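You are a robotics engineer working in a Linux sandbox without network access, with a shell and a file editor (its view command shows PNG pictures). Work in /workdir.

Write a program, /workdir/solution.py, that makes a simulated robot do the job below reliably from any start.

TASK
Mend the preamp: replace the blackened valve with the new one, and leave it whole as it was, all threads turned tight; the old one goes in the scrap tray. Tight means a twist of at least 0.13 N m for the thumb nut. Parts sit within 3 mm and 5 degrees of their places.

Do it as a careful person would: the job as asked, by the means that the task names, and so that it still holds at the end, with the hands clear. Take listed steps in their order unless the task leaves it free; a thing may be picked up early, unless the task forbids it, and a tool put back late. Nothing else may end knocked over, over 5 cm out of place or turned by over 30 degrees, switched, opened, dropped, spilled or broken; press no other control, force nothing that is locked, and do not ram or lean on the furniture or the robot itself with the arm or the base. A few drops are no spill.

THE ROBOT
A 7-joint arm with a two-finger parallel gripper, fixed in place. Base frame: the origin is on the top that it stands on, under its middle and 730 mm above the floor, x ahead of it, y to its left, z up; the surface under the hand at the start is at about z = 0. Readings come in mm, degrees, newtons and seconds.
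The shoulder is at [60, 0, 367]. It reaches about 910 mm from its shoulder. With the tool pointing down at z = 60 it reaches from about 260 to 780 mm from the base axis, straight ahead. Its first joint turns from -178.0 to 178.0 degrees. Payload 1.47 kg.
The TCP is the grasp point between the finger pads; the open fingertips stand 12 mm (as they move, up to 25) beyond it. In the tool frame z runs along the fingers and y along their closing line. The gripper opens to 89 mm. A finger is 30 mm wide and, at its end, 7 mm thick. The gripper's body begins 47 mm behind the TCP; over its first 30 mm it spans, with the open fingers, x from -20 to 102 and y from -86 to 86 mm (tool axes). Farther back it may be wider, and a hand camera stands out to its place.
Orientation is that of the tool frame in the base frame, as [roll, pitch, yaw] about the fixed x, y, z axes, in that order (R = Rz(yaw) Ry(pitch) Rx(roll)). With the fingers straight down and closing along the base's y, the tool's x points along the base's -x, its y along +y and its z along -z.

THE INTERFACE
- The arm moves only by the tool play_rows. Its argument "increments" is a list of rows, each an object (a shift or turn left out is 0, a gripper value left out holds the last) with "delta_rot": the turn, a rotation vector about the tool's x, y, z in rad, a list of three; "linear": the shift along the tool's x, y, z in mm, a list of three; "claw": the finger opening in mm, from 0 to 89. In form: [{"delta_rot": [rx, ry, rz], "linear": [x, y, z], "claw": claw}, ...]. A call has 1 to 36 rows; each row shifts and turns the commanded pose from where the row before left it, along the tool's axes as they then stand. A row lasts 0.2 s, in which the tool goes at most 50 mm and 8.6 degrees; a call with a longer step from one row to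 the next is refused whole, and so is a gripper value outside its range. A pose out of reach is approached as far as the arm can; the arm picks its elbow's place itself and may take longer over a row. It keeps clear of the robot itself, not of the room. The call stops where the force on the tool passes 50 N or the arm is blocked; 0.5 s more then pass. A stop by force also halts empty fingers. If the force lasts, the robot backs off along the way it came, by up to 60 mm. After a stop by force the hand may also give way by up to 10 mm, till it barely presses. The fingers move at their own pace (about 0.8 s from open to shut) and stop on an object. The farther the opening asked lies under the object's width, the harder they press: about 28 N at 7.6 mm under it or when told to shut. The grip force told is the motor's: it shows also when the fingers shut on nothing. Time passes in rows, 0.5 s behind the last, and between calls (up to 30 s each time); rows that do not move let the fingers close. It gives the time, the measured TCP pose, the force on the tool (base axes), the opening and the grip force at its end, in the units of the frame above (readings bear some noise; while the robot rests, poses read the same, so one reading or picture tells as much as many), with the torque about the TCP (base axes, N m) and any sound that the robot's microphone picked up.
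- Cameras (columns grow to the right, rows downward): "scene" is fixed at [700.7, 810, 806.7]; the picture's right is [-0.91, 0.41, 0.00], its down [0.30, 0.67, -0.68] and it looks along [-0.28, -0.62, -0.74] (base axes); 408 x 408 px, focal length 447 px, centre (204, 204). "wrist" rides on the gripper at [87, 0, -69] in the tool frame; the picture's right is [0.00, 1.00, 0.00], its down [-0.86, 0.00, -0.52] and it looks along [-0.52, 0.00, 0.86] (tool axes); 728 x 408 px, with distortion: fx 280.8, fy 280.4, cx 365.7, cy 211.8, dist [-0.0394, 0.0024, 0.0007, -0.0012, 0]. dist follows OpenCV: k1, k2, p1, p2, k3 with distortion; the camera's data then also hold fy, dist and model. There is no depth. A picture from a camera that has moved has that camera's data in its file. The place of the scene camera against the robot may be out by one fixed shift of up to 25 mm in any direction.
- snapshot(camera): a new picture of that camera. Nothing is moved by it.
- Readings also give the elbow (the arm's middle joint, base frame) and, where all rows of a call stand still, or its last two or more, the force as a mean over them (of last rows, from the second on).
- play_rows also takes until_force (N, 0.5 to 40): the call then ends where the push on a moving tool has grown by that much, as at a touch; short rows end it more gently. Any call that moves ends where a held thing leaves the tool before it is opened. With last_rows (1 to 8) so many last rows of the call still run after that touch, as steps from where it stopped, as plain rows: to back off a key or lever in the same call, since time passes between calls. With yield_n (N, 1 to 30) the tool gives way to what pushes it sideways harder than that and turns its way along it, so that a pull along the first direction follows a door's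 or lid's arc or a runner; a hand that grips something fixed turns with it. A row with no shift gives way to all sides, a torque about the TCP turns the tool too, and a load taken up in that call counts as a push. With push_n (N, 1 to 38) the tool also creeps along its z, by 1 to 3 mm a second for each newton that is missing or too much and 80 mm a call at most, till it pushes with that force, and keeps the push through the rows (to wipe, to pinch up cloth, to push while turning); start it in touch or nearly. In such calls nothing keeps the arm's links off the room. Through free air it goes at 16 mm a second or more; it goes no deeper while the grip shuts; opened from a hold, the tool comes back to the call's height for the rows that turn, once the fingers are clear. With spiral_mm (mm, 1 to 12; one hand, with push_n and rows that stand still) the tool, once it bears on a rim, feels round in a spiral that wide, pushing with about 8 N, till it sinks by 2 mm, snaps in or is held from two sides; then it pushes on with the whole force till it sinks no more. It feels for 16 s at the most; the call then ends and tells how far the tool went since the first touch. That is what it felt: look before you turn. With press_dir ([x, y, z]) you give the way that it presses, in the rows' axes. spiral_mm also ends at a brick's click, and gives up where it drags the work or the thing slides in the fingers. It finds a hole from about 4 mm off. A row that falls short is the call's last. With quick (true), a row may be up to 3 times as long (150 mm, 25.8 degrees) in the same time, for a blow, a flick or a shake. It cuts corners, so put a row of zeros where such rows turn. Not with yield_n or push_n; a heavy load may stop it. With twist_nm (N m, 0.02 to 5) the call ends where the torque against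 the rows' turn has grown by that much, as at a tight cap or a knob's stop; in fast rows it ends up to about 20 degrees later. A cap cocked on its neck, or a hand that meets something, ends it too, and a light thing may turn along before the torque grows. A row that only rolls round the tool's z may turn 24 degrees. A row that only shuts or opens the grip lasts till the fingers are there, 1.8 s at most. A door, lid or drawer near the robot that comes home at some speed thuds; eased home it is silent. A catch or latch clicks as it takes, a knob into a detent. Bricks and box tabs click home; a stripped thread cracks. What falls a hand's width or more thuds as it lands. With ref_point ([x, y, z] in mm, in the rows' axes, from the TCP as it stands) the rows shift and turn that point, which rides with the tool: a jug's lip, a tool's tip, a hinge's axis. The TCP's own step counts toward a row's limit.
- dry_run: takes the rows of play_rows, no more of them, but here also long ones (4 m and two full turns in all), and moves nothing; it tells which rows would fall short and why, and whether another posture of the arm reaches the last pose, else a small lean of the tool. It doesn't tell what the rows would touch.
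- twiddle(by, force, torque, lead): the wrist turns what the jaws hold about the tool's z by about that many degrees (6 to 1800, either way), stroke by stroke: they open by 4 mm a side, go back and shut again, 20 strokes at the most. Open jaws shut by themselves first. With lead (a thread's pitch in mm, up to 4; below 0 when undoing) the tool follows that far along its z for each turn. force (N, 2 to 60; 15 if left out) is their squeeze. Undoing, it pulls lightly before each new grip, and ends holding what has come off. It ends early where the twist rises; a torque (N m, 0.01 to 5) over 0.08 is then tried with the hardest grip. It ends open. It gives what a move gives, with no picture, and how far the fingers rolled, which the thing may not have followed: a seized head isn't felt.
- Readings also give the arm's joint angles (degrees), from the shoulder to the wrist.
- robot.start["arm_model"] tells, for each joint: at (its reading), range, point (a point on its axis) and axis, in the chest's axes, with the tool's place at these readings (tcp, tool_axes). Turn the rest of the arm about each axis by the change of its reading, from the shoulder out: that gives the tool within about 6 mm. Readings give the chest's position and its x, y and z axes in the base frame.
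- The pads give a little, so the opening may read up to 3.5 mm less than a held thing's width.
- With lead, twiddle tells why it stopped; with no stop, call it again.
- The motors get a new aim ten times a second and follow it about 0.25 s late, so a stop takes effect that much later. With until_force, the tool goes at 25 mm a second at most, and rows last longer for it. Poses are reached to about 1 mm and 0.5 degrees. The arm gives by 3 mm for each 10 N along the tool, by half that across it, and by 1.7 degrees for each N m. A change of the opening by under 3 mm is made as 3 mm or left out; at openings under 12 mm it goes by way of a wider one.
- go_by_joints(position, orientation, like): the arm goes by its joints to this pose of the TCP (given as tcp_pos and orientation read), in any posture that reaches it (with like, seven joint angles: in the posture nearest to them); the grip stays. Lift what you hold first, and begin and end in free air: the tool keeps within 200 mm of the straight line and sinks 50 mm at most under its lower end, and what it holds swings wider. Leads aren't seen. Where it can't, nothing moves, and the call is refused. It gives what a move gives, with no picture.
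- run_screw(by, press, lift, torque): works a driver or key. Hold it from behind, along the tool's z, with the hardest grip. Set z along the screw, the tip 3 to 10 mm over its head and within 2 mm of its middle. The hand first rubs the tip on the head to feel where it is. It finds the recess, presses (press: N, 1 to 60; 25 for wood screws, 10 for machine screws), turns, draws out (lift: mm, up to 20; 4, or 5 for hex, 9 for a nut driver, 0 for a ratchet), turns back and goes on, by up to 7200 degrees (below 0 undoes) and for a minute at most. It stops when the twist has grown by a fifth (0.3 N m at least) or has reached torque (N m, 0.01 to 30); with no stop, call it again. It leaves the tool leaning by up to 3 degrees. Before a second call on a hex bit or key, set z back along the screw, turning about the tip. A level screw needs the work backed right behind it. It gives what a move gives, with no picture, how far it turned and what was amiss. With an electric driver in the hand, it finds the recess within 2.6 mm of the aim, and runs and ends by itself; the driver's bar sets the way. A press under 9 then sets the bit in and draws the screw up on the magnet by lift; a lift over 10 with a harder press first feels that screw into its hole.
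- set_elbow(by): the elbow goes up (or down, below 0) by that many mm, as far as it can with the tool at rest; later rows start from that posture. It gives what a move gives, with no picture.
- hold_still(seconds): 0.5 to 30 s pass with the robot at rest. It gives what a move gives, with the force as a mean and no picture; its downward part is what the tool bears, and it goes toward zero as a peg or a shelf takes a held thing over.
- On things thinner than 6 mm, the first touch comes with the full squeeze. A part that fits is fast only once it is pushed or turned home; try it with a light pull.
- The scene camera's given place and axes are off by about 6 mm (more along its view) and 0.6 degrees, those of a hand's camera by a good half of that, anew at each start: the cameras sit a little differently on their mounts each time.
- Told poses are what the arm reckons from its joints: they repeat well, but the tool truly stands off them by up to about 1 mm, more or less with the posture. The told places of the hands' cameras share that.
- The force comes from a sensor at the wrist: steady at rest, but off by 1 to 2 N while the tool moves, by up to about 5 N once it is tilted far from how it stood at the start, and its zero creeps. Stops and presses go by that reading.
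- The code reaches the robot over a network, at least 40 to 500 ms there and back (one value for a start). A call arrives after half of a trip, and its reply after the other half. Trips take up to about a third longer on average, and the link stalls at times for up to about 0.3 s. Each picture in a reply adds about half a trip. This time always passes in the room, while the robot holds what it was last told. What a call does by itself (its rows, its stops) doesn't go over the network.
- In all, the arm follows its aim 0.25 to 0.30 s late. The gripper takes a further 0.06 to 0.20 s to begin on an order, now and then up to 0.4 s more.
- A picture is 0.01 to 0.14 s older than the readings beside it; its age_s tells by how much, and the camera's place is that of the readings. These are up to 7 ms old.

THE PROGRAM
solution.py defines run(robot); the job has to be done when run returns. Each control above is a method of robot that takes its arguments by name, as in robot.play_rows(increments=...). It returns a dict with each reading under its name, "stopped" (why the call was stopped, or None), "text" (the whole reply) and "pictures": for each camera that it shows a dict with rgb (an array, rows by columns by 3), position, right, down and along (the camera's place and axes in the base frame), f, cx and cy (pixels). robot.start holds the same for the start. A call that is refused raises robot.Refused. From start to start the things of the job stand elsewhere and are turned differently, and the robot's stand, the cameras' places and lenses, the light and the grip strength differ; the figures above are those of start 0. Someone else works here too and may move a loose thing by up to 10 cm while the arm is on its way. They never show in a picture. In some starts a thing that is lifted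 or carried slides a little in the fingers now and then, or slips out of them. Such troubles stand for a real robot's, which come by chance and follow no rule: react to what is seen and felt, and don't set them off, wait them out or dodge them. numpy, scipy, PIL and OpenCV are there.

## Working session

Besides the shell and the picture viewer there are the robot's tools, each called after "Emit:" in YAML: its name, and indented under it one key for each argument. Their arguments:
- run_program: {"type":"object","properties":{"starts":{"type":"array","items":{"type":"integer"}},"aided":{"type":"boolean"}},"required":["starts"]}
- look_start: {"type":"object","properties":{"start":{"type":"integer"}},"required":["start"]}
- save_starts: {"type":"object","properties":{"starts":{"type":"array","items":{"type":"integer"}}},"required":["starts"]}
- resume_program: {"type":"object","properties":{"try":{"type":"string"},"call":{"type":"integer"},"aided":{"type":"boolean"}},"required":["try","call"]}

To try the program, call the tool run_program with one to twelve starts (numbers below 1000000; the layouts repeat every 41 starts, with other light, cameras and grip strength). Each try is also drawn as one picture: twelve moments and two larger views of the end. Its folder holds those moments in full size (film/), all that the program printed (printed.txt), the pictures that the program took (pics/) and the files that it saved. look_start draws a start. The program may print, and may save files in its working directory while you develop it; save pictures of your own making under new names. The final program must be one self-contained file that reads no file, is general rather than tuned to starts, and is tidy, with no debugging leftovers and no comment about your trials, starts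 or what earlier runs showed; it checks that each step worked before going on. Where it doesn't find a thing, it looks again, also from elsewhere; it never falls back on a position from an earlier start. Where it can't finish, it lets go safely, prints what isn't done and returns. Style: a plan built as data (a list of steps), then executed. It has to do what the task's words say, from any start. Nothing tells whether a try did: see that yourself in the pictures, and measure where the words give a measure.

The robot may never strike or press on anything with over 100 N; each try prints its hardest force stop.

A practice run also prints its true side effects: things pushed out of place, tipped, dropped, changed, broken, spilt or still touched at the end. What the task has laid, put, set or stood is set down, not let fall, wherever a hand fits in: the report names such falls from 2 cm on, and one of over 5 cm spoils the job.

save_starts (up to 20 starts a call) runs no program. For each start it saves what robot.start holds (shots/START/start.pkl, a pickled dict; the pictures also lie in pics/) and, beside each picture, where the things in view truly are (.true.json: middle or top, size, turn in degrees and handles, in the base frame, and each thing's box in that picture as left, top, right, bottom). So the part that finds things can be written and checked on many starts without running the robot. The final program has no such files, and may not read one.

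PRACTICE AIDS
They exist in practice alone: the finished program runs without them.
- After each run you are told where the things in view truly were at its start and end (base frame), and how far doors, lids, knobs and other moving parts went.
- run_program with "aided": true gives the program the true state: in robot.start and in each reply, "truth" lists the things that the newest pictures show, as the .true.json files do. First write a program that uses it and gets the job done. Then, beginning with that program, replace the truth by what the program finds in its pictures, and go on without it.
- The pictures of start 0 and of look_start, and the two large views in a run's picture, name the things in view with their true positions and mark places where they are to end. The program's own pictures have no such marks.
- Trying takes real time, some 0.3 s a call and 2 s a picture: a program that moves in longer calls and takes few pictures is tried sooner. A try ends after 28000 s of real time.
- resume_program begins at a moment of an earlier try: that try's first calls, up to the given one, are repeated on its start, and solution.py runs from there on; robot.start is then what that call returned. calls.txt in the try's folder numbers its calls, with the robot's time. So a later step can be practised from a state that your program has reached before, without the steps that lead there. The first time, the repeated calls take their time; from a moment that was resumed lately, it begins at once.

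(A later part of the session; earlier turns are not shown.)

Emit:
run_program:
  starts: [500,501,502,503,504,505,506,507,508,509,510,511]

```text
start 500: the program ran to its end; ended at 975 s after 557 calls; force stops 0; side effects: none; picture: runs/069_start500/film.png
truly, at the start (base frame, mm): valve preamp middle [535.0, 299.0, 58.0], turned -143.0 degrees; valve guard middle [524.0, 314.0, 100.0], turned -143.0 degrees; valve middle [548.0, 332.0, 61.0], turned -143.0 degrees; valve middle [669.0, 251.0, 15.0], turned 26.0 degrees; thumb nut middle [589.0, 363.0, 112.0], turned -143.0 degrees; thumb nut middle [458.0, 264.0, 112.0], turned -143.0 degrees; blackened valve middle [500.0, 295.0, 61.0], turned -143.0 degrees; scrap tray top [566.0, 36.0, 4.0], turned -135.0 degrees; noise module middle [495.0, -38.0, 26.0], turned -138.0 degrees; modular synth case middle [316.0, -104.0, 22.0], turned -135.0 degrees; scrap tray middle [566.0, 36.0, 13.0], turned -135.0 degrees; modular synth leaflet middle [477.0, -349.0, 133.0], turned -135.0 degrees
truly, at the end (base frame, mm): valve preamp middle [535.0, 299.0, 58.0], turned -143.0 degrees; valve guard middle [524.0, 314.0, 100.0], turned -143.0 degrees; valve middle [548.0, 332.0, 61.0], turned -143.0 degrees; valve middle [500.0, 296.0, 61.0], turned -143.0 degrees; thumb nut middle [589.0, 363.0, 112.0], turned -139.0 degrees; thumb nut middle [458.0, 264.0, 112.0], turned -163.0 degrees; blackened valve middle [552.0, 37.0, 19.0], turned 42.0 degrees; scrap tray top [566.0, 36.0, 4.0], turned -135.0 degrees; scrap tray middle [566.0, 36.0, 13.0], turned -135.0 degrees
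Trying to fit the new valve: the new valve slipped out of the jaws.
The preamp is mended.

start 501: the program ran to its end; ended at 801 s after 467 calls; force stops 0; side effects: none; picture: runs/069_start501/film.png
truly, at the start (base frame, mm): valve preamp middle [604.0, 361.0, 58.0], turned -90.0 degrees; valve guard middle [586.0, 361.0, 100.0], turned -90.0 degrees; valve middle [586.0, 391.0, 61.0], turned -90.0 degrees; valve middle [388.0, 231.0, 15.0], turned 149.0 degrees; thumb nut middle [586.0, 443.0, 112.0], turned -90.0 degrees; thumb nut middle [586.0, 279.0, 112.0], turned -90.0 degrees; blackened valve middle [586.0, 331.0, 61.0], turned -90.0 degrees; scrap tray top [467.0, 86.0, 4.0], turned 30.0 degrees; noise module middle [460.0, -73.0, 26.0], turned -138.0 degrees; scrap tray middle [467.0, 86.0, 13.0], turned 30.0 degrees; modular synth case middle [281.0, -139.0, 22.0], turned -135.0 degrees; preamp leaflet middle [763.0, -2.0, 133.0], turned -131.0 degrees; modular synth leaflet middle [441.0, -384.0, 133.0], turned -135.0 degrees
truly, at the end (base frame, mm): valve preamp middle [604.0, 361.0, 58.0], turned -90.0 degrees; valve guard middle [586.0, 361.0, 100.0], turned -89.0 degrees; valve middle [586.0, 391.0, 61.0], turned -90.0 degrees; valve middle [586.0, 331.0, 61.0], turned -90.0 degrees; thumb nut middle [586.0, 443.0, 112.0], turned -32.0 degrees; thumb nut middle [586.0, 279.0, 112.0], turned 127.0 degrees; blackened valve middle [465.0, 91.0, 19.0], turned -158.0 degrees; scrap tray top [467.0, 86.0, 4.0], turned 30.0 degrees; valve block middle [751.0, 261.0, 10.0], turned -135.0 degrees; scrap tray middle [467.0, 86.0, 13.0], turned 30.0 degrees
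The preamp is mended.

start 502: the program ran to its end; ended at 970 s after 627 calls; force stops 0; side effects: none; picture: runs/069_start502/film.png
truly, at the start (base frame, mm): valve preamp middle [129.0, 612.0, 58.0], turned -82.0 degrees; valve guard middle [111.0, 609.0, 100.0], turned -82.0 degrees; valve middle [107.0, 639.0, 61.0], turned -82.0 degrees; valve middle [282.0, 747.0, 15.0], turned -141.0 degrees; thumb nut middle [99.0, 690.0, 112.0], turned -82.0 degrees; thumb nut middle [123.0, 528.0, 112.0], turned -82.0 degrees; blackened valve middle [115.0, 579.0, 61.0], turned -82.0 degrees; scrap tray top [206.0, 401.0, 4.0], turned -45.0 degrees; scrap tray middle [206.0, 401.0, 13.0], turned -45.0 degrees; noise module middle [377.0, 223.0, 26.0], turned -93.0 degrees; preamp leaflet middle [530.0, 484.0, 133.0], turned -93.0 degrees
truly, at the end (base frame, mm): valve preamp middle [129.0, 611.0, 58.0], turned -82.0 degrees; valve guard middle [111.0, 608.0, 100.0], turned -82.0 degrees; valve middle [107.0, 638.0, 61.0], turned -82.0 degrees; valve middle [115.0, 579.0, 61.0], turned -82.0 degrees; thumb nut middle [99.0, 690.0, 112.0], turned -94.0 degrees; thumb nut middle [123.0, 528.0, 112.0], turned 35.0 degrees; blackened valve middle [208.0, 403.0, 19.0], turned 41.0 degrees; scrap tray top [206.0, 401.0, 4.0], turned -45.0 degrees; valve block middle [347.0, 665.0, 10.0], turned -90.0 degrees; scrap tray middle [206.0, 401.0, 13.0], turned -45.0 degrees
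Trying to put the guard back: the guard doesn't sit well in the jaws.
The preamp is mended.

start 503: the program ran to its end; ended at 811 s after 489 calls; force stops 0; side effects: none; picture: runs/069_start503/film.png
truly, at the start (base frame, mm): valve preamp middle [495.0, 325.0, 58.0], turned -136.0 degrees; valve guard middle [483.0, 338.0, 100.0], turned -136.0 degrees; valve middle [504.0, 359.0, 61.0], turned -136.0 degrees; valve middle [620.0, 264.0, 15.0], turned -55.0 degrees; thumb nut middle [541.0, 395.0, 112.0], turned -136.0 degrees; thumb nut middle [424.0, 280.0, 112.0], turned -136.0 degrees; blackened valve middle [461.0, 317.0, 61.0], turned -136.0 degrees; scrap tray top [586.0, 104.0, 4.0], turned -91.0 degrees; scrap tray middle [586.0, 104.0, 13.0], turned -91.0 degrees; noise module middle [495.0, -38.0, 26.0], turned -138.0 degrees; modular synth case middle [316.0, -104.0, 22.0], turned -135.0 degrees
truly, at the end (base frame, mm): valve preamp middle [495.0, 325.0, 58.0], turned -136.0 degrees; valve guard middle [483.0, 339.0, 100.0], turned -135.0 degrees; valve middle [504.0, 359.0, 61.0], turned -136.0 degrees; valve middle [461.0, 318.0, 61.0], turned -136.0 degrees; thumb nut middle [541.0, 396.0, 112.0], turned -169.0 degrees; thumb nut middle [424.0, 281.0, 112.0], turned -137.0 degrees; blackened valve middle [584.0, 101.0, 19.0], turned 80.0 degrees; scrap tray top [586.0, 104.0, 4.0], turned -91.0 degrees; scrap tray middle [586.0, 104.0, 13.0], turned -91.0 degrees; valve block middle [786.0, 296.0, 10.0], turned -135.0 degrees
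Trying to screw on the left thumb nut: the left thumb nut slipped out of the jaws.
The preamp is mended.

start 504: the program ran to its end; ended at 963 s after 612 calls; force stops 0; side effects: none; picture: runs/069_start504/film.png
truly, at the start (base frame, mm): valve preamp middle [559.0, 398.0, 58.0], turned 171.0 degrees; valve guard middle [562.0, 416.0, 100.0], turned 171.0 degrees; valve middle [592.0, 411.0, 61.0], turned 171.0 degrees; valve middle [705.0, 211.0, 15.0], turned 91.0 degrees; thumb nut middle [643.0, 403.0, 112.0], turned 171.0 degrees; thumb nut middle [481.0, 429.0, 112.0], turned 171.0 degrees; blackened valve middle [533.0, 421.0, 61.0], turned 171.0 degrees; scrap tray top [517.0, 161.0, 4.0], turned -135.0 degrees; scrap tray middle [517.0, 161.0, 13.0], turned -135.0 degrees; noise module middle [460.0, -3.0, 26.0], turned -138.0 degrees
truly, at the end (base frame, mm): valve preamp middle [559.0, 398.0, 58.0], turned 171.0 degrees; valve guard middle [562.0, 417.0, 100.0], turned 171.0 degrees; valve middle [592.0, 411.0, 61.0], turned 171.0 degrees; valve middle [532.0, 421.0, 61.0], turned 171.0 degrees; thumb nut middle [643.0, 403.0, 112.0], turned -101.0 degrees; thumb nut middle [481.0, 429.0, 112.0], turned -72.0 degrees; blackened valve middle [511.0, 162.0, 19.0], turned -126.0 degrees; scrap tray top [517.0, 161.0, 4.0], turned -135.0 degrees; valve block middle [751.0, 331.0, 10.0], turned -135.0 degrees; scrap tray middle [517.0, 161.0, 13.0], turned -135.0 degrees
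The preamp is mended.

start 505: the program ran to its end; ended at 878 s after 512 calls; force stops 0; side effects: none; picture: runs/069_start505/film.png
truly, at the start (base frame, mm): valve preamp middle [569.0, -268.0, 58.0], turned 120.0 degrees; valve guard middle [584.0, -259.0, 100.0], turned 120.0 degrees; valve middle [599.0, -285.0, 61.0], turned 120.0 degrees; valve middle [659.0, -99.0, 15.0], turned -93.0 degrees; thumb nut middle [625.0, -330.0, 112.0], turned 120.0 degrees; thumb nut middle [543.0, -188.0, 112.0], turned 120.0 degrees; blackened valve middle [569.0, -233.0, 61.0], turned 120.0 degrees; scrap tray top [375.0, -325.0, 4.0], turned 180.0 degrees
truly, at the end (base frame, mm): valve preamp middle [568.0, -268.0, 58.0], turned 120.0 degrees; valve guard middle [584.0, -259.0, 100.0], turned 120.0 degrees; valve middle [599.0, -285.0, 61.0], turned 120.0 degrees; valve middle [568.0, -233.0, 61.0], turned 120.0 degrees; thumb nut middle [625.0, -330.0, 112.0], turned -112.0 degrees; thumb nut middle [543.0, -188.0, 112.0], turned -122.0 degrees; blackened valve middle [378.0, -333.0, 19.0], turned -79.0 degrees; scrap tray top [375.0, -325.0, 4.0], turned 180.0 degrees; preamp leaflet middle [542.0, -514.0, 133.0], turned -179.0 degrees; valve block middle [715.0, -297.0, 10.0], turned 180.0 degrees; scrap tray middle [375.0, -325.0, 13.0], turned 180.0 degrees; noise module middle [273.0, -327.0, 26.0], turned 177.0 degrees
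The preamp is mended.

start 506: the program ran to its end; ended at 820 s after 503 calls; force stops 0; side effects: none; picture: runs/069_start506/film.png
truly, at the start (base frame, mm): valve preamp middle [548.0, 287.0, 58.0], turned -56.0 degrees; valve guard middle [533.0, 277.0, 100.0], turned -56.0 degrees; valve middle [516.0, 302.0, 61.0], turned -56.0 degrees; valve middle [710.0, 412.0, 15.0], turned 77.0 degrees; thumb nut middle [487.0, 345.0, 112.0], turned -56.0 degrees; thumb nut middle [578.0, 208.0, 112.0], turned -56.0 degrees; blackened valve middle [549.0, 252.0, 61.0], turned -56.0 degrees
truly, at the end (base frame, mm): valve preamp middle [548.0, 286.0, 58.0], turned -56.0 degrees; valve guard middle [533.0, 276.0, 100.0], turned -56.0 degrees; valve middle [516.0, 301.0, 61.0], turned -56.0 degrees; valve middle [549.0, 251.0, 62.0], turned -56.0 degrees; thumb nut middle [487.0, 345.0, 112.0], turned 174.0 degrees; thumb nut middle [578.0, 208.0, 112.0], turned -172.0 degrees; blackened valve middle [568.0, 38.0, 19.0], turned 51.0 degrees; scrap tray top [566.0, 36.0, 4.0], turned -135.0 degrees; valve block middle [786.0, 296.0, 10.0], turned -135.0 degrees; scrap tray middle [566.0, 36.0, 13.0], turned -135.0 degrees
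The preamp is mended.

start 507: the program ran to its end; ended at 893 s after 518 calls; force stops 0; side effects: none; picture: runs/069_start507/film.png
truly, at the start (base frame, mm): valve preamp middle [524.0, 371.0, 58.0], turned -155.0 degrees; valve guard middle [516.0, 388.0, 100.0], turned -155.0 degrees; valve middle [543.0, 401.0, 61.0], turned -155.0 degrees; valve middle [649.0, 501.0, 15.0], turned 130.0 degrees; thumb nut middle [590.0, 423.0, 112.0], turned -155.0 degrees; thumb nut middle [442.0, 352.0, 112.0], turned -155.0 degrees; blackened valve middle [489.0, 375.0, 61.0], turned -155.0 degrees; scrap tray top [690.0, 252.0, 4.0], turned -137.0 degrees; noise module middle [530.0, 68.0, 26.0], turned -138.0 degrees; modular synth leaflet middle [512.0, -243.0, 133.0], turned -135.0 degrees; modular synth case middle [351.0, 2.0, 22.0], turned -135.0 degrees
truly, at the end (base frame, mm): valve preamp middle [524.0, 371.0, 58.0], turned -155.0 degrees; valve guard middle [516.0, 388.0, 100.0], turned -155.0 degrees; valve middle [543.0, 401.0, 61.0], turned -155.0 degrees; valve middle [489.0, 375.0, 61.0], turned -155.0 degrees; thumb nut middle [590.0, 423.0, 112.0], turned 36.0 degrees; thumb nut middle [442.0, 352.0, 112.0], turned 3.0 degrees; blackened valve middle [696.0, 248.0, 19.0], turned 63.0 degrees; scrap tray top [690.0, 252.0, 4.0], turned -137.0 degrees; scrap tray middle [690.0, 252.0, 13.0], turned -137.0 degrees; noise module middle [530.0, 68.0, 26.0], turned -138.0 degrees; valve block middle [821.0, 402.0, 10.0], turned -135.0 degrees
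Trying to screw on the left thumb nut: the jaws missed the left thumb nut.
The preamp is mended.

start 508: the program ran to its end; ended at 834 s after 493 calls; force stops 0; side effects: none; picture: runs/069_start508/film.png
truly, at the start (base frame, mm): valve preamp middle [648.0, 141.0, 58.0], turned -148.0 degrees; valve guard middle [639.0, 156.0, 100.0], turned -148.0 degrees; valve middle [665.0, 172.0, 61.0], turned -148.0 degrees; valve middle [446.0, 259.0, 15.0], turned 53.0 degrees; thumb nut middle [709.0, 199.0, 112.0], turned -148.0 degrees; thumb nut middle [569.0, 113.0, 112.0], turned -148.0 degrees; blackened valve middle [613.0, 140.0, 61.0], turned -148.0 degrees; scrap tray top [607.0, 376.0, 4.0], turned 3.0 degrees; noise module middle [495.0, -38.0, 26.0], turned -138.0 degrees; preamp leaflet middle [808.0, -1.0, 133.0], turned -133.0 degrees; modular synth case middle [316.0, -104.0, 22.0], turned -135.0 degrees; modular synth leaflet middle [477.0, -349.0, 133.0], turned -135.0 degrees
truly, at the end (base frame, mm): valve preamp middle [648.0, 141.0, 58.0], turned -148.0 degrees; valve guard middle [638.0, 156.0, 100.0], turned -149.0 degrees; valve middle [664.0, 172.0, 61.0], turned -148.0 degrees; valve middle [613.0, 141.0, 61.0], turned -148.0 degrees; thumb nut middle [709.0, 199.0, 112.0], turned -113.0 degrees; thumb nut middle [569.0, 113.0, 112.0], turned -139.0 degrees; blackened valve middle [614.0, 354.0, 19.0], turned -3.0 degrees; scrap tray top [607.0, 376.0, 4.0], turned 3.0 degrees; preamp leaflet middle [808.0, -1.0, 133.0], turned -133.0 degrees; valve block middle [786.0, 296.0, 10.0], turned -135.0 degrees; noise module middle [495.0, -38.0, 26.0], turned -138.0 degrees; scrap tray middle [607.0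, 376.0, 13.0], turned 3.0 degrees
The preamp is mended.

start 509: the program ran to its end; ended at 836 s after 509 calls; force stops 0; side effects: none; picture: runs/069_start509/film.png
truly, at the start (base frame, mm): valve preamp middle [482.0, 256.0, 58.0], turned -134.0 degrees; valve guard middle [469.0, 268.0, 100.0], turned -134.0 degrees; valve middle [490.0, 290.0, 61.0], turned -134.0 degrees; valve middle [664.0, 153.0, 15.0], turned 73.0 degrees; thumb nut middle [526.0, 327.0, 112.0], turned -134.0 degrees; thumb nut middle [412.0, 209.0, 112.0], turned -134.0 degrees; blackened valve middle [449.0, 247.0, 61.0], turned -134.0 degrees; scrap tray top [495.0, 36.0, 4.0], turned -135.0 degrees; scrap tray middle [495.0, 36.0, 13.0], turned -135.0 degrees; noise module middle [424.0, -38.0, 26.0], turned -138.0 degrees; preamp leaflet middle [727.0, -9.0, 133.0], turned -137.0 degrees; modular synth case middle [245.0, -104.0, 22.0], turned -135.0 degrees; valve block middle [715.0, 296.0, 10.0], turned -135.0 degrees
truly, at the end (base frame, mm): valve preamp middle [482.0, 256.0, 58.0], turned -134.0 degrees; valve guard middle [469.0, 269.0, 100.0], turned -134.0 degrees; valve middle [490.0, 290.0, 61.0], turned -134.0 degrees; valve middle [448.0, 247.0, 61.0], turned -134.0 degrees; thumb nut middle [526.0, 327.0, 112.0], turned -147.0 degrees; thumb nut middle [412.0, 210.0, 112.0], turned -98.0 degrees; blackened valve middle [495.0, 33.0, 19.0], turned 35.0 degrees; scrap tray top [495.0, 36.0, 4.0], turned -135.0 degrees; scrap tray middle [495.0, 36.0, 13.0], turned -135.0 degrees; valve block middle [715.0, 296.0, 10.0], turned -135.0 degrees; preamp leaflet middle [727.0, -9.0, 133.0], turned -137.0 degrees; noise module middle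 [424.0, -38.0, 26.0], turned -138.0 degrees
The preamp is mended.

start 510: the program ran to its end; ended at 859 s after 497 calls; force stops 0; side effects: none; picture: runs/069_start510/film.png
truly, at the start (base frame, mm): valve preamp middle [513.0, 396.0, 58.0], turned -88.0 degrees; valve guard middle [495.0, 395.0, 100.0], turned -88.0 degrees; valve middle [494.0, 425.0, 61.0], turned -88.0 degrees; valve middle [854.0, 259.0, 15.0], turned -153.0 degrees; thumb nut middle [492.0, 477.0, 112.0], turned -88.0 degrees; thumb nut middle [497.0, 313.0, 112.0], turned -88.0 degrees; blackened valve middle [496.0, 365.0, 61.0], turned -88.0 degrees; scrap tray top [720.0, 212.0, 4.0], turned -39.0 degrees
truly, at the end (base frame, mm): valve preamp middle [513.0, 396.0, 58.0], turned -88.0 degrees; valve guard middle [495.0, 396.0, 100.0], turned -88.0 degrees; valve middle [494.0, 425.0, 61.0], turned -88.0 degrees; valve middle [495.0, 365.0, 61.0], turned -88.0 degrees; thumb nut middle [492.0, 477.0, 112.0], turned -63.0 degrees; thumb nut middle [497.0, 313.0, 112.0], turned 65.0 degrees; blackened valve middle [722.0, 217.0, 19.0], turned 131.0 degrees; scrap tray top [720.0, 212.0, 4.0], turned -39.0 degrees; scrap tray middle [720.0, 212.0, 13.0], turned -39.0 degrees; valve block middle [822.0, 331.0, 10.0], turned -135.0 degrees
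The preamp is mended.

start 511: the program ran to its end; ended at 926 s after 508 calls; force stops 0; side effects: none; picture: runs/069_start511/film.png
truly, at the start (base frame, mm): valve preamp middle [391.0, 214.0, 58.0], turned -111.0 degrees; valve guard middle [374.0, 221.0, 100.0], turned -111.0 degrees; valve middle [385.0, 249.0, 61.0], turned -111.0 degrees; valve middle [642.0, 349.0, 15.0], turned 127.0 degrees; thumb nut middle [404.0, 297.0, 112.0], turned -111.0 degrees; thumb nut middle [345.0, 144.0, 112.0], turned -111.0 degrees; blackened valve middle [364.0, 193.0, 61.0], turned -111.0 degrees; scrap tray top [529.0, 123.0, 4.0], turned -48.0 degrees
truly, at the end (base frame, mm): valve preamp middle [391.0, 214.0, 58.0], turned -111.0 degrees; valve guard middle [374.0, 221.0, 100.0], turned -111.0 degrees; valve middle [385.0, 249.0, 61.0], turned -111.0 degrees; valve middle [363.0, 193.0, 61.0], turned -111.0 degrees; thumb nut middle [404.0, 297.0, 112.0], turned -29.0 degrees; thumb nut middle [344.0, 144.0, 112.0], turned -93.0 degrees; blackened valve middle [521.0, 133.0, 19.0], turned -47.0 degrees; scrap tray top [529.0, 123.0, 4.0], turned -48.0 degrees; scrap tray middle [529.0, 123.0, 13.0], turned -48.0 degrees; noise module middle [424.0, -38.0, 26.0], turned -138.0 degrees
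The preamp is mended.
```

```bash
cd /workdir && cmp solution.py dev/final_069.py && cat src/*.py | cmp - solution.py && echo same && ls runs | tail -3
```

```text
same
069_start509
069_start510
069_start511
```

View /workdir/runs/069_start506/film.png

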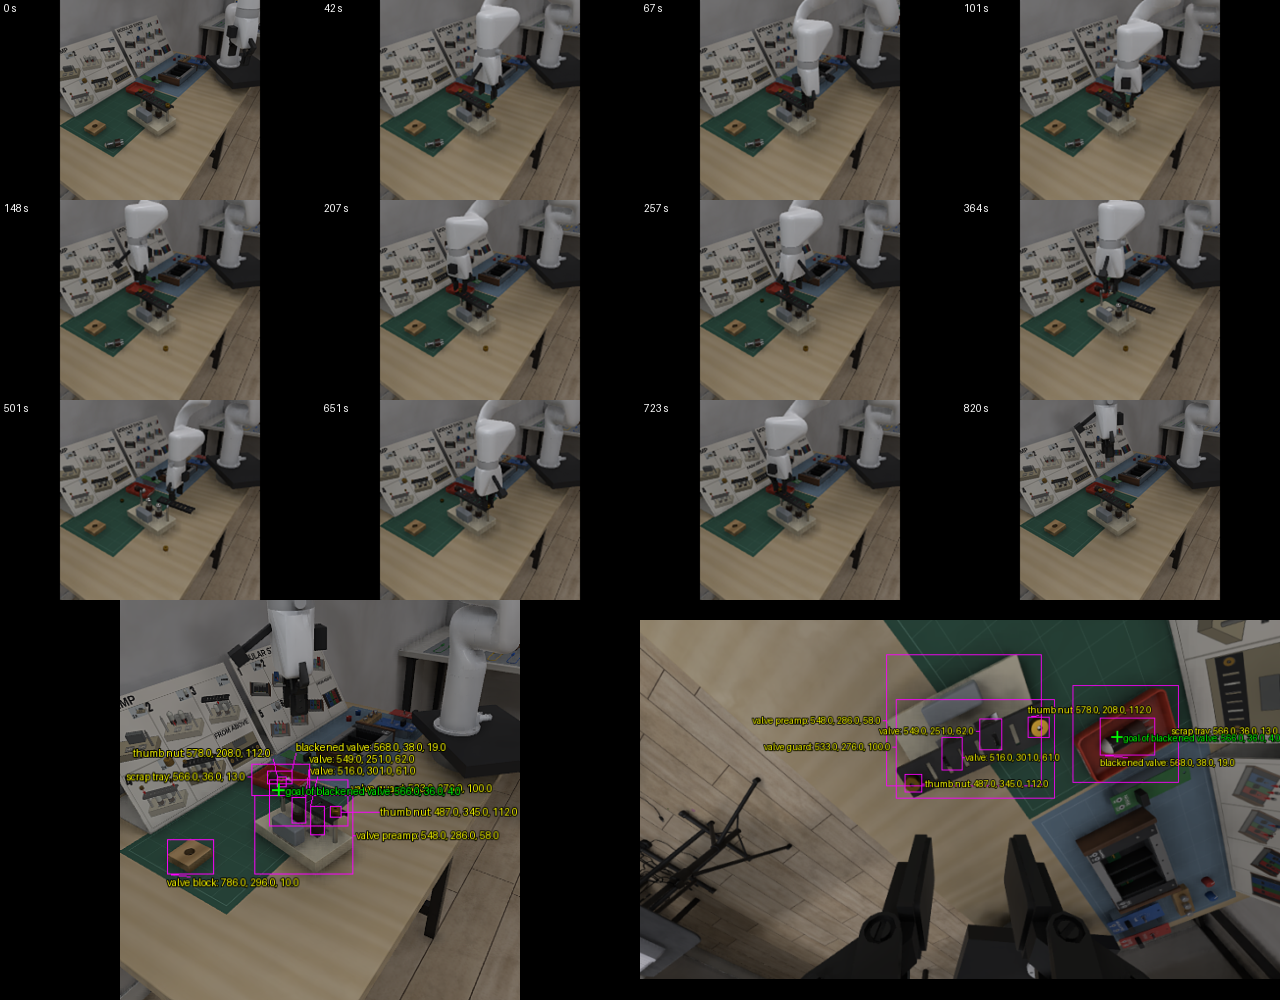

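Emit:
run_program:
  starts: [512,513,514,515,516,517,518,519,520,521,522,523]

```text
start 512: the program ran to its end; ended at 844 s after 488 calls; force stops 0; side effects: none; picture: runs/070_start512/film.png
truly, at the start (base frame, mm): valve preamp middle [550.0, 286.0, 58.0], turned -107.0 degrees; valve guard middle [533.0, 291.0, 100.0], turned -107.0 degrees; valve middle [542.0, 320.0, 61.0], turned -107.0 degrees; valve middle [638.0, 464.0, 15.0], turned -116.0 degrees; thumb nut middle [557.0, 369.0, 112.0], turned -107.0 degrees; thumb nut middle [509.0, 212.0, 112.0], turned -107.0 degrees; blackened valve middle [524.0, 262.0, 61.0], turned -107.0 degrees; scrap tray top [636.0, 106.0, 4.0], turned -135.0 degrees; noise module middle [566.0, 33.0, 26.0], turned -138.0 degrees; modular synth case middle [387.0, -33.0, 22.0], turned -135.0 degrees; scrap tray middle [636.0, 106.0, 13.0], turned -135.0 degrees
truly, at the end (base frame, mm): valve preamp middle [550.0, 286.0, 58.0], turned -107.0 degrees; valve guard middle [534.0, 291.0, 100.0], turned -107.0 degrees; valve middle [542.0, 320.0, 61.0], turned -107.0 degrees; valve middle [524.0, 262.0, 61.0], turned -107.0 degrees; thumb nut middle [557.0, 369.0, 112.0], turned -89.0 degrees; thumb nut middle [509.0, 212.0, 112.0], turned -53.0 degrees; blackened valve middle [639.0, 99.0, 19.0], turned 55.0 degrees; scrap tray top [636.0, 106.0, 4.0], turned -135.0 degrees; scrap tray middle [636.0, 106.0, 13.0], turned -135.0 degrees; noise module middle [566.0, 33.0, 26.0], turned -138.0 degrees
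The preamp is mended.

start 513: the program ran to its end; ended at 873 s after 529 calls; force stops 0; side effects: none; picture: runs/070_start513/film.png
truly, at the start (base frame, mm): valve preamp middle [148.0, 610.0, 58.0], turned -47.0 degrees; valve guard middle [135.0, 597.0, 100.0], turned -47.0 degrees; valve middle [115.0, 619.0, 61.0], turned -47.0 degrees; valve middle [362.0, 343.0, 15.0], turned -5.0 degrees; thumb nut middle [79.0, 657.0, 112.0], turned -47.0 degrees; thumb nut middle [191.0, 537.0, 112.0], turned -47.0 degrees; blackened valve middle [155.0, 575.0, 61.0], turned -47.0 degrees; scrap tray top [211.0, 391.0, 4.0], turned -15.0 degrees; noise module middle [377.0, 223.0, 26.0], turned -93.0 degrees; preamp leaflet middle [506.0, 502.0, 133.0], turned -87.0 degrees; scrap tray middle [211.0, 391.0, 13.0], turned -15.0 degrees; modular synth case middle [297.0, 50.0, 22.0], turned -90.0 degrees; modular synth leaflet middle [584.0, -10.0, 133.0], turned -90.0 degrees
truly, at the end (base frame, mm): valve preamp middle [148.0, 609.0, 58.0], turned -47.0 degrees; valve guard middle [135.0, 598.0, 100.0], turned -47.0 degrees; valve middle [115.0, 619.0, 61.0], turned -47.0 degrees; valve middle [155.0, 575.0, 61.0], turned -47.0 degrees; thumb nut middle [79.0, 657.0, 112.0], turned -24.0 degrees; thumb nut middle [191.0, 537.0, 112.0], turned 135.0 degrees; blackened valve middle [214.0, 403.0, 18.0], turned -105.0 degrees; scrap tray top [211.0, 391.0, 4.0], turned -15.0 degrees; valve block middle [347.0, 665.0, 10.0], turned -90.0 degrees; scrap tray middle [211.0, 391.0, 13.0], turned -15.0 degrees; preamp leaflet middle [506.0, 502.0, 133.0], turned -87.0 degrees
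The preamp is mended.

start 514: the program ran to its end; ended at 958 s after 540 calls; force stops 0; side effects: none; picture: runs/070_start514/film.png
truly, at the start (base frame, mm): valve preamp middle [511.0, 333.0, 58.0], turned -118.0 degrees; valve guard middle [495.0, 341.0, 100.0], turned -118.0 degrees; valve middle [509.0, 368.0, 61.0], turned -118.0 degrees; valve middle [724.0, 422.0, 15.0], turned 34.0 degrees; thumb nut middle [534.0, 414.0, 112.0], turned -118.0 degrees; thumb nut middle [457.0, 268.0, 112.0], turned -118.0 degrees; blackened valve middle [481.0, 314.0, 61.0], turned -118.0 degrees; scrap tray top [530.0, 71.0, 4.0], turned -135.0 degrees
truly, at the end (base frame, mm): valve preamp middle [511.0, 332.0, 58.0], turned -118.0 degrees; valve guard middle [495.0, 342.0, 100.0], turned -118.0 degrees; valve middle [509.0, 367.0, 61.0], turned -118.0 degrees; valve middle [481.0, 314.0, 61.0], turned -118.0 degrees; thumb nut middle [533.0, 413.0, 112.0], turned -78.0 degrees; thumb nut middle [457.0, 268.0, 112.0], turned -85.0 degrees; blackened valve middle [516.0, 71.0, 18.0], turned 41.0 degrees; scrap tray top [530.0, 71.0, 4.0], turned -135.0 degrees; valve block middle [751.0, 331.0, 10.0], turned -135.0 degrees; scrap tray middle [530.0, 71.0, 13.0], turned -135.0 degrees
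The preamp is mended.

start 515: the program ran to its end; ended at 856 s after 498 calls; force stops 0; side effects: none; picture: runs/070_start515/film.png
truly, at the start (base frame, mm): valve preamp middle [642.0, 199.0, 58.0], turned -137.0 degrees; valve guard middle [630.0, 213.0, 100.0], turned -137.0 degrees; valve middle [652.0, 233.0, 61.0], turned -137.0 degrees; valve middle [592.0, 309.0, 15.0], turned 109.0 degrees; thumb nut middle [690.0, 268.0, 112.0], turned -137.0 degrees; thumb nut middle [569.0, 157.0, 112.0], turned -137.0 degrees; blackened valve middle [607.0, 192.0, 61.0], turned -137.0 degrees; scrap tray top [566.0, 36.0, 4.0], turned -135.0 degrees
truly, at the end (base frame, mm): valve preamp middle [641.0, 200.0, 58.0], turned -137.0 degrees; valve guard middle [629.0, 213.0, 100.0], turned -137.0 degrees; valve middle [651.0, 233.0, 61.0], turned -137.0 degrees; valve middle [607.0, 193.0, 61.0], turned -137.0 degrees; thumb nut middle [689.0, 268.0, 112.0], turned -32.0 degrees; thumb nut middle [569.0, 157.0, 112.0], turned -15.0 degrees; blackened valve middle [578.0, 28.0, 19.0], turned 36.0 degrees; scrap tray top [566.0, 36.0, 4.0], turned -135.0 degrees; preamp leaflet middle [799.0, -6.0, 133.0], turned -131.0 degrees; valve block middle [786.0, 296.0, 10.0], turned -135.0 degrees; scrap tray middle [566.0, 36.0, 13.0], turned -135.0 degrees; noise module middle [495.0, -38.0, 26.0], turned -138.0 degrees
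The preamp is mended.

start 516: the program ran to its end; ended at 867 s after 505 calls; force stops 0; side effects: none; picture: runs/070_start516/film.png
truly, at the start (base frame, mm): valve preamp middle [605.0, 379.0, 58.0], turned -92.0 degrees; valve guard middle [587.0, 380.0, 100.0], turned -92.0 degrees; valve middle [589.0, 410.0, 61.0], turned -92.0 degrees; valve middle [687.0, 121.0, 15.0], turned -16.0 degrees; thumb nut middle [591.0, 462.0, 112.0], turned -92.0 degrees; thumb nut middle [584.0, 298.0, 112.0], turned -92.0 degrees; blackened valve middle [586.0, 350.0, 61.0], turned -92.0 degrees; scrap tray top [477.0, 100.0, 4.0], turned 76.0 degrees
truly, at the end (base frame, mm): valve preamp middle [605.0, 379.0, 58.0], turned -92.0 degrees; valve guard middle [588.0, 380.0, 100.0], turned -93.0 degrees; valve middle [588.0, 410.0, 61.0], turned -92.0 degrees; valve middle [586.0, 350.0, 61.0], turned -92.0 degrees; thumb nut middle [591.0, 462.0, 112.0], turned -69.0 degrees; thumb nut middle [584.0, 298.0, 112.0], turned 105.0 degrees; blackened valve middle [480.0, 97.0, 19.0], turned 74.0 degrees; scrap tray top [477.0, 100.0, 4.0], turned 76.0 degrees; valve block middle [751.0, 261.0, 10.0], turned -135.0 degrees; scrap tray middle [477.0, 100.0, 13.0], turned 76.0 degrees
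The preamp is mended.

start 517: the program ran to its end; ended at 838 s after 496 calls; force stops 0; side effects: none; picture: runs/070_start517/film.png
truly, at the start (base frame, mm): valve preamp middle [428.0, 418.0, 58.0], turned -145.0 degrees; valve guard middle [418.0, 432.0, 100.0], turned -145.0 degrees; valve middle [442.0, 449.0, 61.0], turned -145.0 degrees; valve middle [752.0, 270.0, 15.0], turned -89.0 degrees; thumb nut middle [485.0, 479.0, 112.0], turned -146.0 degrees; thumb nut middle [350.0, 386.0, 112.0], turned -146.0 degrees; blackened valve middle [393.0, 415.0, 61.0], turned -145.0 degrees; scrap tray top [326.0, 142.0, 4.0], turned -159.0 degrees; scrap tray middle [326.0, 142.0, 13.0], turned -159.0 degrees
truly, at the end (base frame, mm): valve preamp middle [428.0, 417.0, 58.0], turned -145.0 degrees; valve guard middle [419.0, 433.0, 100.0], turned -145.0 degrees; valve middle [442.0, 449.0, 61.0], turned -145.0 degrees; valve middle [393.0, 415.0, 61.0], turned -145.0 degrees; thumb nut middle [485.0, 479.0, 112.0], turned 134.0 degrees; thumb nut middle [350.0, 386.0, 112.0], turned -5.0 degrees; blackened valve middle [333.0, 143.0, 19.0], turned 14.0 degrees; scrap tray top [326.0, 142.0, 4.0], turned -159.0 degrees; valve block middle [645.0, 296.0, 10.0], turned -135.0 degrees; scrap tray middle [326.0, 142.0, 13.0], turned -159.0 degrees
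Trying to fit the new valve: the new valve doesn't sit well in the jaws.
The preamp is mended.

start 518: the program ran to its end; ended at 884 s after 517 calls; force stops 0; side effects: none; picture: runs/070_start518/film.png
truly, at the start (base frame, mm): valve preamp middle [437.0, 270.0, 58.0], turned -120.0 degrees; valve guard middle [422.0, 279.0, 100.0], turned -120.0 degrees; valve middle [437.0, 305.0, 61.0], turned -120.0 degrees; valve middle [625.0, 414.0, 15.0], turned -9.0 degrees; thumb nut middle [463.0, 350.0, 112.0], turned -120.0 degrees; thumb nut middle [380.0, 208.0, 112.0], turned -120.0 degrees; blackened valve middle [407.0, 253.0, 61.0], turned -120.0 degrees; scrap tray top [561.0, 149.0, 4.0], turned -36.0 degrees; scrap tray middle [561.0, 149.0, 13.0], turned -36.0 degrees; noise module middle [354.0, -38.0, 26.0], turned -138.0 degrees; preamp leaflet middle [663.0, -2.0, 133.0], turned -132.0 degrees
truly, at the end (base frame, mm): valve preamp middle [437.0, 270.0, 58.0], turned -120.0 degrees; valve guard middle [422.0, 279.0, 100.0], turned -120.0 degrees; valve middle [437.0, 305.0, 61.0], turned -120.0 degrees; valve middle [406.0, 253.0, 61.0], turned -120.0 degrees; thumb nut middle [463.0, 350.0, 112.0], turned 164.0 degrees; thumb nut middle [380.0, 208.0, 112.0], turned -27.0 degrees; blackened valve middle [552.0, 152.0, 19.0], turned 138.0 degrees; scrap tray top [561.0, 149.0, 4.0], turned -36.0 degrees; scrap tray middle [561.0, 149.0, 13.0], turned -36.0 degrees; valve block middle [645.0, 296.0, 10.0], turned -135.0 degrees; preamp leaflet middle [663.0, -2.0, 133.0], turned -132.0 degrees; noise module middle [354.0, -38.0, 26.0], turned -138.0 degrees
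Trying to take off the right thumb nut: the right thumb nut slipped out of the jaws.
Trying to screw on the left thumb nut: the left thumb nut slipped out of the jaws.
The preamp is mended.

start 519: the program ran to its end; ended at 975 s after 503 calls; force stops 0; side effects: none; picture: runs/070_start519/film.png
truly, at the start (base frame, mm): valve preamp middle [551.0, 155.0, 58.0], turned -157.0 degrees; valve guard middle [544.0, 171.0, 100.0], turned -157.0 degrees; valve middle [571.0, 183.0, 61.0], turned -157.0 degrees; valve middle [398.0, 299.0, 15.0], turned -160.0 degrees; thumb nut middle [619.0, 204.0, 112.0], turned -157.0 degrees; thumb nut middle [468.0, 139.0, 112.0], turned -157.0 degrees; blackened valve middle [516.0, 160.0, 61.0], turned -157.0 degrees; scrap tray top [460.0, 0.0, 4.0], turned -135.0 degrees; noise module middle [389.0, -73.0, 26.0], turned -138.0 degrees; modular synth leaflet middle [370.0, -384.0, 133.0], turned -135.0 degrees; preamp leaflet middle [674.0, -51.0, 133.0], turned -136.0 degrees; scrap tray middle [460.0, 0.0, 13.0], turned -135.0 degrees; modular synth case middle [210.0, -139.0, 22.0], turned -135.0 degrees
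truly, at the end (base frame, mm): valve preamp middle [551.0, 155.0, 58.0], turned -157.0 degrees; valve guard middle [544.0, 172.0, 100.0], turned -157.0 degrees; valve middle [571.0, 183.0, 61.0], turned -157.0 degrees; valve middle [516.0, 160.0, 61.0], turned -157.0 degrees; thumb nut middle [619.0, 204.0, 112.0], turned -76.0 degrees; thumb nut middle [468.0, 139.0, 112.0], turned -125.0 degrees; blackened valve middle [458.0, 4.0, 19.0], turned -111.0 degrees; scrap tray top [460.0, 0.0, 4.0], turned -135.0 degrees; preamp leaflet middle [674.0, -51.0, 133.0], turned -136.0 degrees; valve block middle [680.0, 260.0, 10.0], turned -135.0 degrees; scrap tray middle [460.0, 0.0, 13.0], turned -135.0 degrees; noise module middle [389.0, -73.0, 26.0], turned -138.0 degrees
Trying to screw on the left thumb nut: the jaws missed the left thumb nut.
The preamp is mended.

start 520: the program ran to its end; ended at 900 s after 543 calls; force stops 0; side effects: none; picture: runs/070_start520/film.png
truly, at the start (base frame, mm): valve preamp middle [464.0, 401.0, 58.0], turned -157.0 degrees; valve guard middle [457.0, 418.0, 100.0], turned -157.0 degrees; valve middle [485.0, 430.0, 61.0], turned -157.0 degrees; valve middle [824.0, 314.0, 15.0], turned -169.0 degrees; thumb nut middle [533.0, 450.0, 112.0], turned -157.0 degrees; thumb nut middle [381.0, 386.0, 112.0], turned -157.0 degrees; blackened valve middle [429.0, 406.0, 61.0], turned -157.0 degrees; scrap tray top [639.0, 164.0, 4.0], turned 120.0 degrees
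truly, at the end (base frame, mm): valve preamp middle [464.0, 401.0, 58.0], turned -157.0 degrees; valve guard middle [457.0, 419.0, 100.0], turned -157.0 degrees; valve middle [484.0, 430.0, 61.0], turned -157.0 degrees; valve middle [429.0, 407.0, 61.0], turned -157.0 degrees; thumb nut middle [532.0, 450.0, 112.0], turned -32.0 degrees; thumb nut middle [381.0, 386.0, 112.0], turned -28.0 degrees; blackened valve middle [637.0, 159.0, 19.0], turned 173.0 degrees; scrap tray top [639.0, 164.0, 4.0], turned 120.0 degrees; valve block middle [715.0, 296.0, 10.0], turned -135.0 degrees; scrap tray middle [639.0, 164.0, 13.0], turned 120.0 degrees
Trying to fit the new valve: the new valve slipped out of the jaws.
The preamp is mended.

start 521: the program ran to its end; ended at 791 s after 490 calls; force stops 0; side effects: none; picture: runs/070_start521/film.png
truly, at the start (base frame, mm): valve preamp middle [558.0, 337.0, 58.0], turned -125.0 degrees; valve guard middle [543.0, 347.0, 100.0], turned -125.0 degrees; valve middle [560.0, 372.0, 61.0], turned -125.0 degrees; valve middle [760.0, 306.0, 15.0], turned -169.0 degrees; thumb nut middle [590.0, 414.0, 112.0], turned -125.0 degrees; thumb nut middle [496.0, 280.0, 112.0], turned -125.0 degrees; blackened valve middle [526.0, 323.0, 61.0], turned -125.0 degrees; scrap tray top [601.0, 141.0, 4.0], turned -135.0 degrees; modular synth case middle [351.0, 2.0, 22.0], turned -135.0 degrees; noise module middle [530.0, 68.0, 26.0], turned -138.0 degrees; scrap tray middle [601.0, 141.0, 13.0], turned -135.0 degrees; modular synth leaflet middle [512.0, -243.0, 133.0], turned -135.0 degrees
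truly, at the end (base frame, mm): valve preamp middle [557.0, 337.0, 58.0], turned -125.0 degrees; valve guard middle [542.0, 347.0, 100.0], turned -125.0 degrees; valve middle [560.0, 372.0, 61.0], turned -125.0 degrees; valve middle [525.0, 323.0, 61.0], turned -125.0 degrees; thumb nut middle [589.0, 414.0, 112.0], turned -93.0 degrees; thumb nut middle [495.0, 280.0, 112.0], turned -165.0 degrees; blackened valve middle [597.0, 147.0, 19.0], turned 43.0 degrees; scrap tray top [601.0, 141.0, 4.0], turned -135.0 degrees; scrap tray middle [601.0, 141.0, 13.0], turned -135.0 degrees; noise module middle [530.0, 68.0, 26.0], turned -138.0 degrees; valve block middle [822.0, 402.0, 10.0], turned -135.0 degrees; preamp leaflet middle [836.0, 101.0, 133.0], turned -134.0 degrees
The preamp is mended.

start 522: the program ran to its end; ended at 1163 s after 608 calls; force stops 0; side effects: none; picture: runs/070_start522/film.png
truly, at the start (base frame, mm): valve preamp middle [421.0, 170.0, 58.0], turned -155.0 degrees; valve guard middle [413.0, 187.0, 100.0], turned -155.0 degrees; valve middle [440.0, 199.0, 61.0], turned -155.0 degrees; valve middle [845.0, 188.0, 15.0], turned 92.0 degrees; thumb nut middle [487.0, 221.0, 112.0], turned -155.0 degrees; thumb nut middle [339.0, 152.0, 112.0], turned -155.0 degrees; blackened valve middle [386.0, 174.0, 61.0], turned -155.0 degrees; scrap tray top [635.0, 128.0, 4.0], turned 121.0 degrees; noise module middle [424.0, -109.0, 26.0], turned -138.0 degrees; modular synth leaflet middle [406.0, -420.0, 133.0], turned -135.0 degrees; modular synth case middle [245.0, -175.0, 22.0], turned -135.0 degrees; preamp leaflet middle [706.0, -98.0, 133.0], turned -136.0 degrees
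truly, at the end (base frame, mm): valve preamp middle [421.0, 170.0, 58.0], turned -155.0 degrees; valve guard middle [413.0, 187.0, 100.0], turned -155.0 degrees; valve middle [440.0, 199.0, 61.0], turned -155.0 degrees; valve middle [386.0, 174.0, 61.0], turned -155.0 degrees; thumb nut middle [487.0, 221.0, 112.0], turned -11.0 degrees; thumb nut middle [339.0, 152.0, 112.0], turned 43.0 degrees; blackened valve middle [636.0, 130.0, 19.0], turned 129.0 degrees; scrap tray top [635.0, 128.0, 4.0], turned 121.0 degrees; scrap tray middle [635.0, 128.0, 13.0], turned 121.0 degrees; noise module middle [424.0, -109.0, 26.0], turned -138.0 degrees; valve block middle [716.0, 225.0, 10.0], turned -135.0 degrees
Trying to take off the guard: the guard slipped out of the jaws.
Trying to put the guard back: the guard doesn't lie as it did.
Trying to screw on the left thumb nut: the left thumb nut slipped out of the jaws.
Trying to screw on the left thumb nut: the left thumb nut doesn't lie as it did.
The preamp is mended.

start 523: the program ran to its end; ended at 785 s after 483 calls; force stops 0; side effects: none; picture: runs/070_start523/film.png
truly, at the start (base frame, mm): valve preamp middle [600.0, -137.0, 58.0], turned 163.0 degrees; valve guard middle [605.0, -120.0, 100.0], turned 163.0 degrees; valve middle [634.0, -128.0, 61.0], turned 163.0 degrees; valve middle [600.0, -300.0, 15.0], turned -92.0 degrees; thumb nut middle [683.0, -143.0, 112.0], turned 163.0 degrees; thumb nut middle [526.0, -96.0, 112.0], turned 163.0 degrees; blackened valve middle [576.0, -111.0, 61.0], turned 163.0 degrees; scrap tray top [375.0, -325.0, 4.0], turned -180.0 degrees; noise module middle [273.0, -327.0, 26.0], turned 177.0 degrees; preamp leaflet middle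 [494.0, -525.0, 133.0], turned 180.0 degrees; scrap tray middle [375.0, -325.0, 13.0], turned -180.0 degrees; modular synth leaflet middle [40.0, -534.0, 133.0], turned -180.0 degrees; modular synth case middle [100.0, -247.0, 22.0], turned -180.0 degrees
truly, at the end (base frame, mm): valve preamp middle [600.0, -137.0, 58.0], turned 163.0 degrees; valve guard middle [605.0, -121.0, 100.0], turned 163.0 degrees; valve middle [633.0, -129.0, 61.0], turned 163.0 degrees; valve middle [577.0, -111.0, 61.0], turned 163.0 degrees; thumb nut middle [683.0, -143.0, 112.0], turned 32.0 degrees; thumb nut middle [526.0, -96.0, 112.0], turned -28.0 degrees; blackened valve middle [388.0, -322.0, 19.0], turned 1.0 degrees; scrap tray top [375.0, -325.0, 4.0], turned 180.0 degrees; valve block middle [715.0, -297.0, 10.0], turned -180.0 degrees; scrap tray middle [375.0, -325.0, 13.0], turned 180.0 degrees
The preamp is mended.
```

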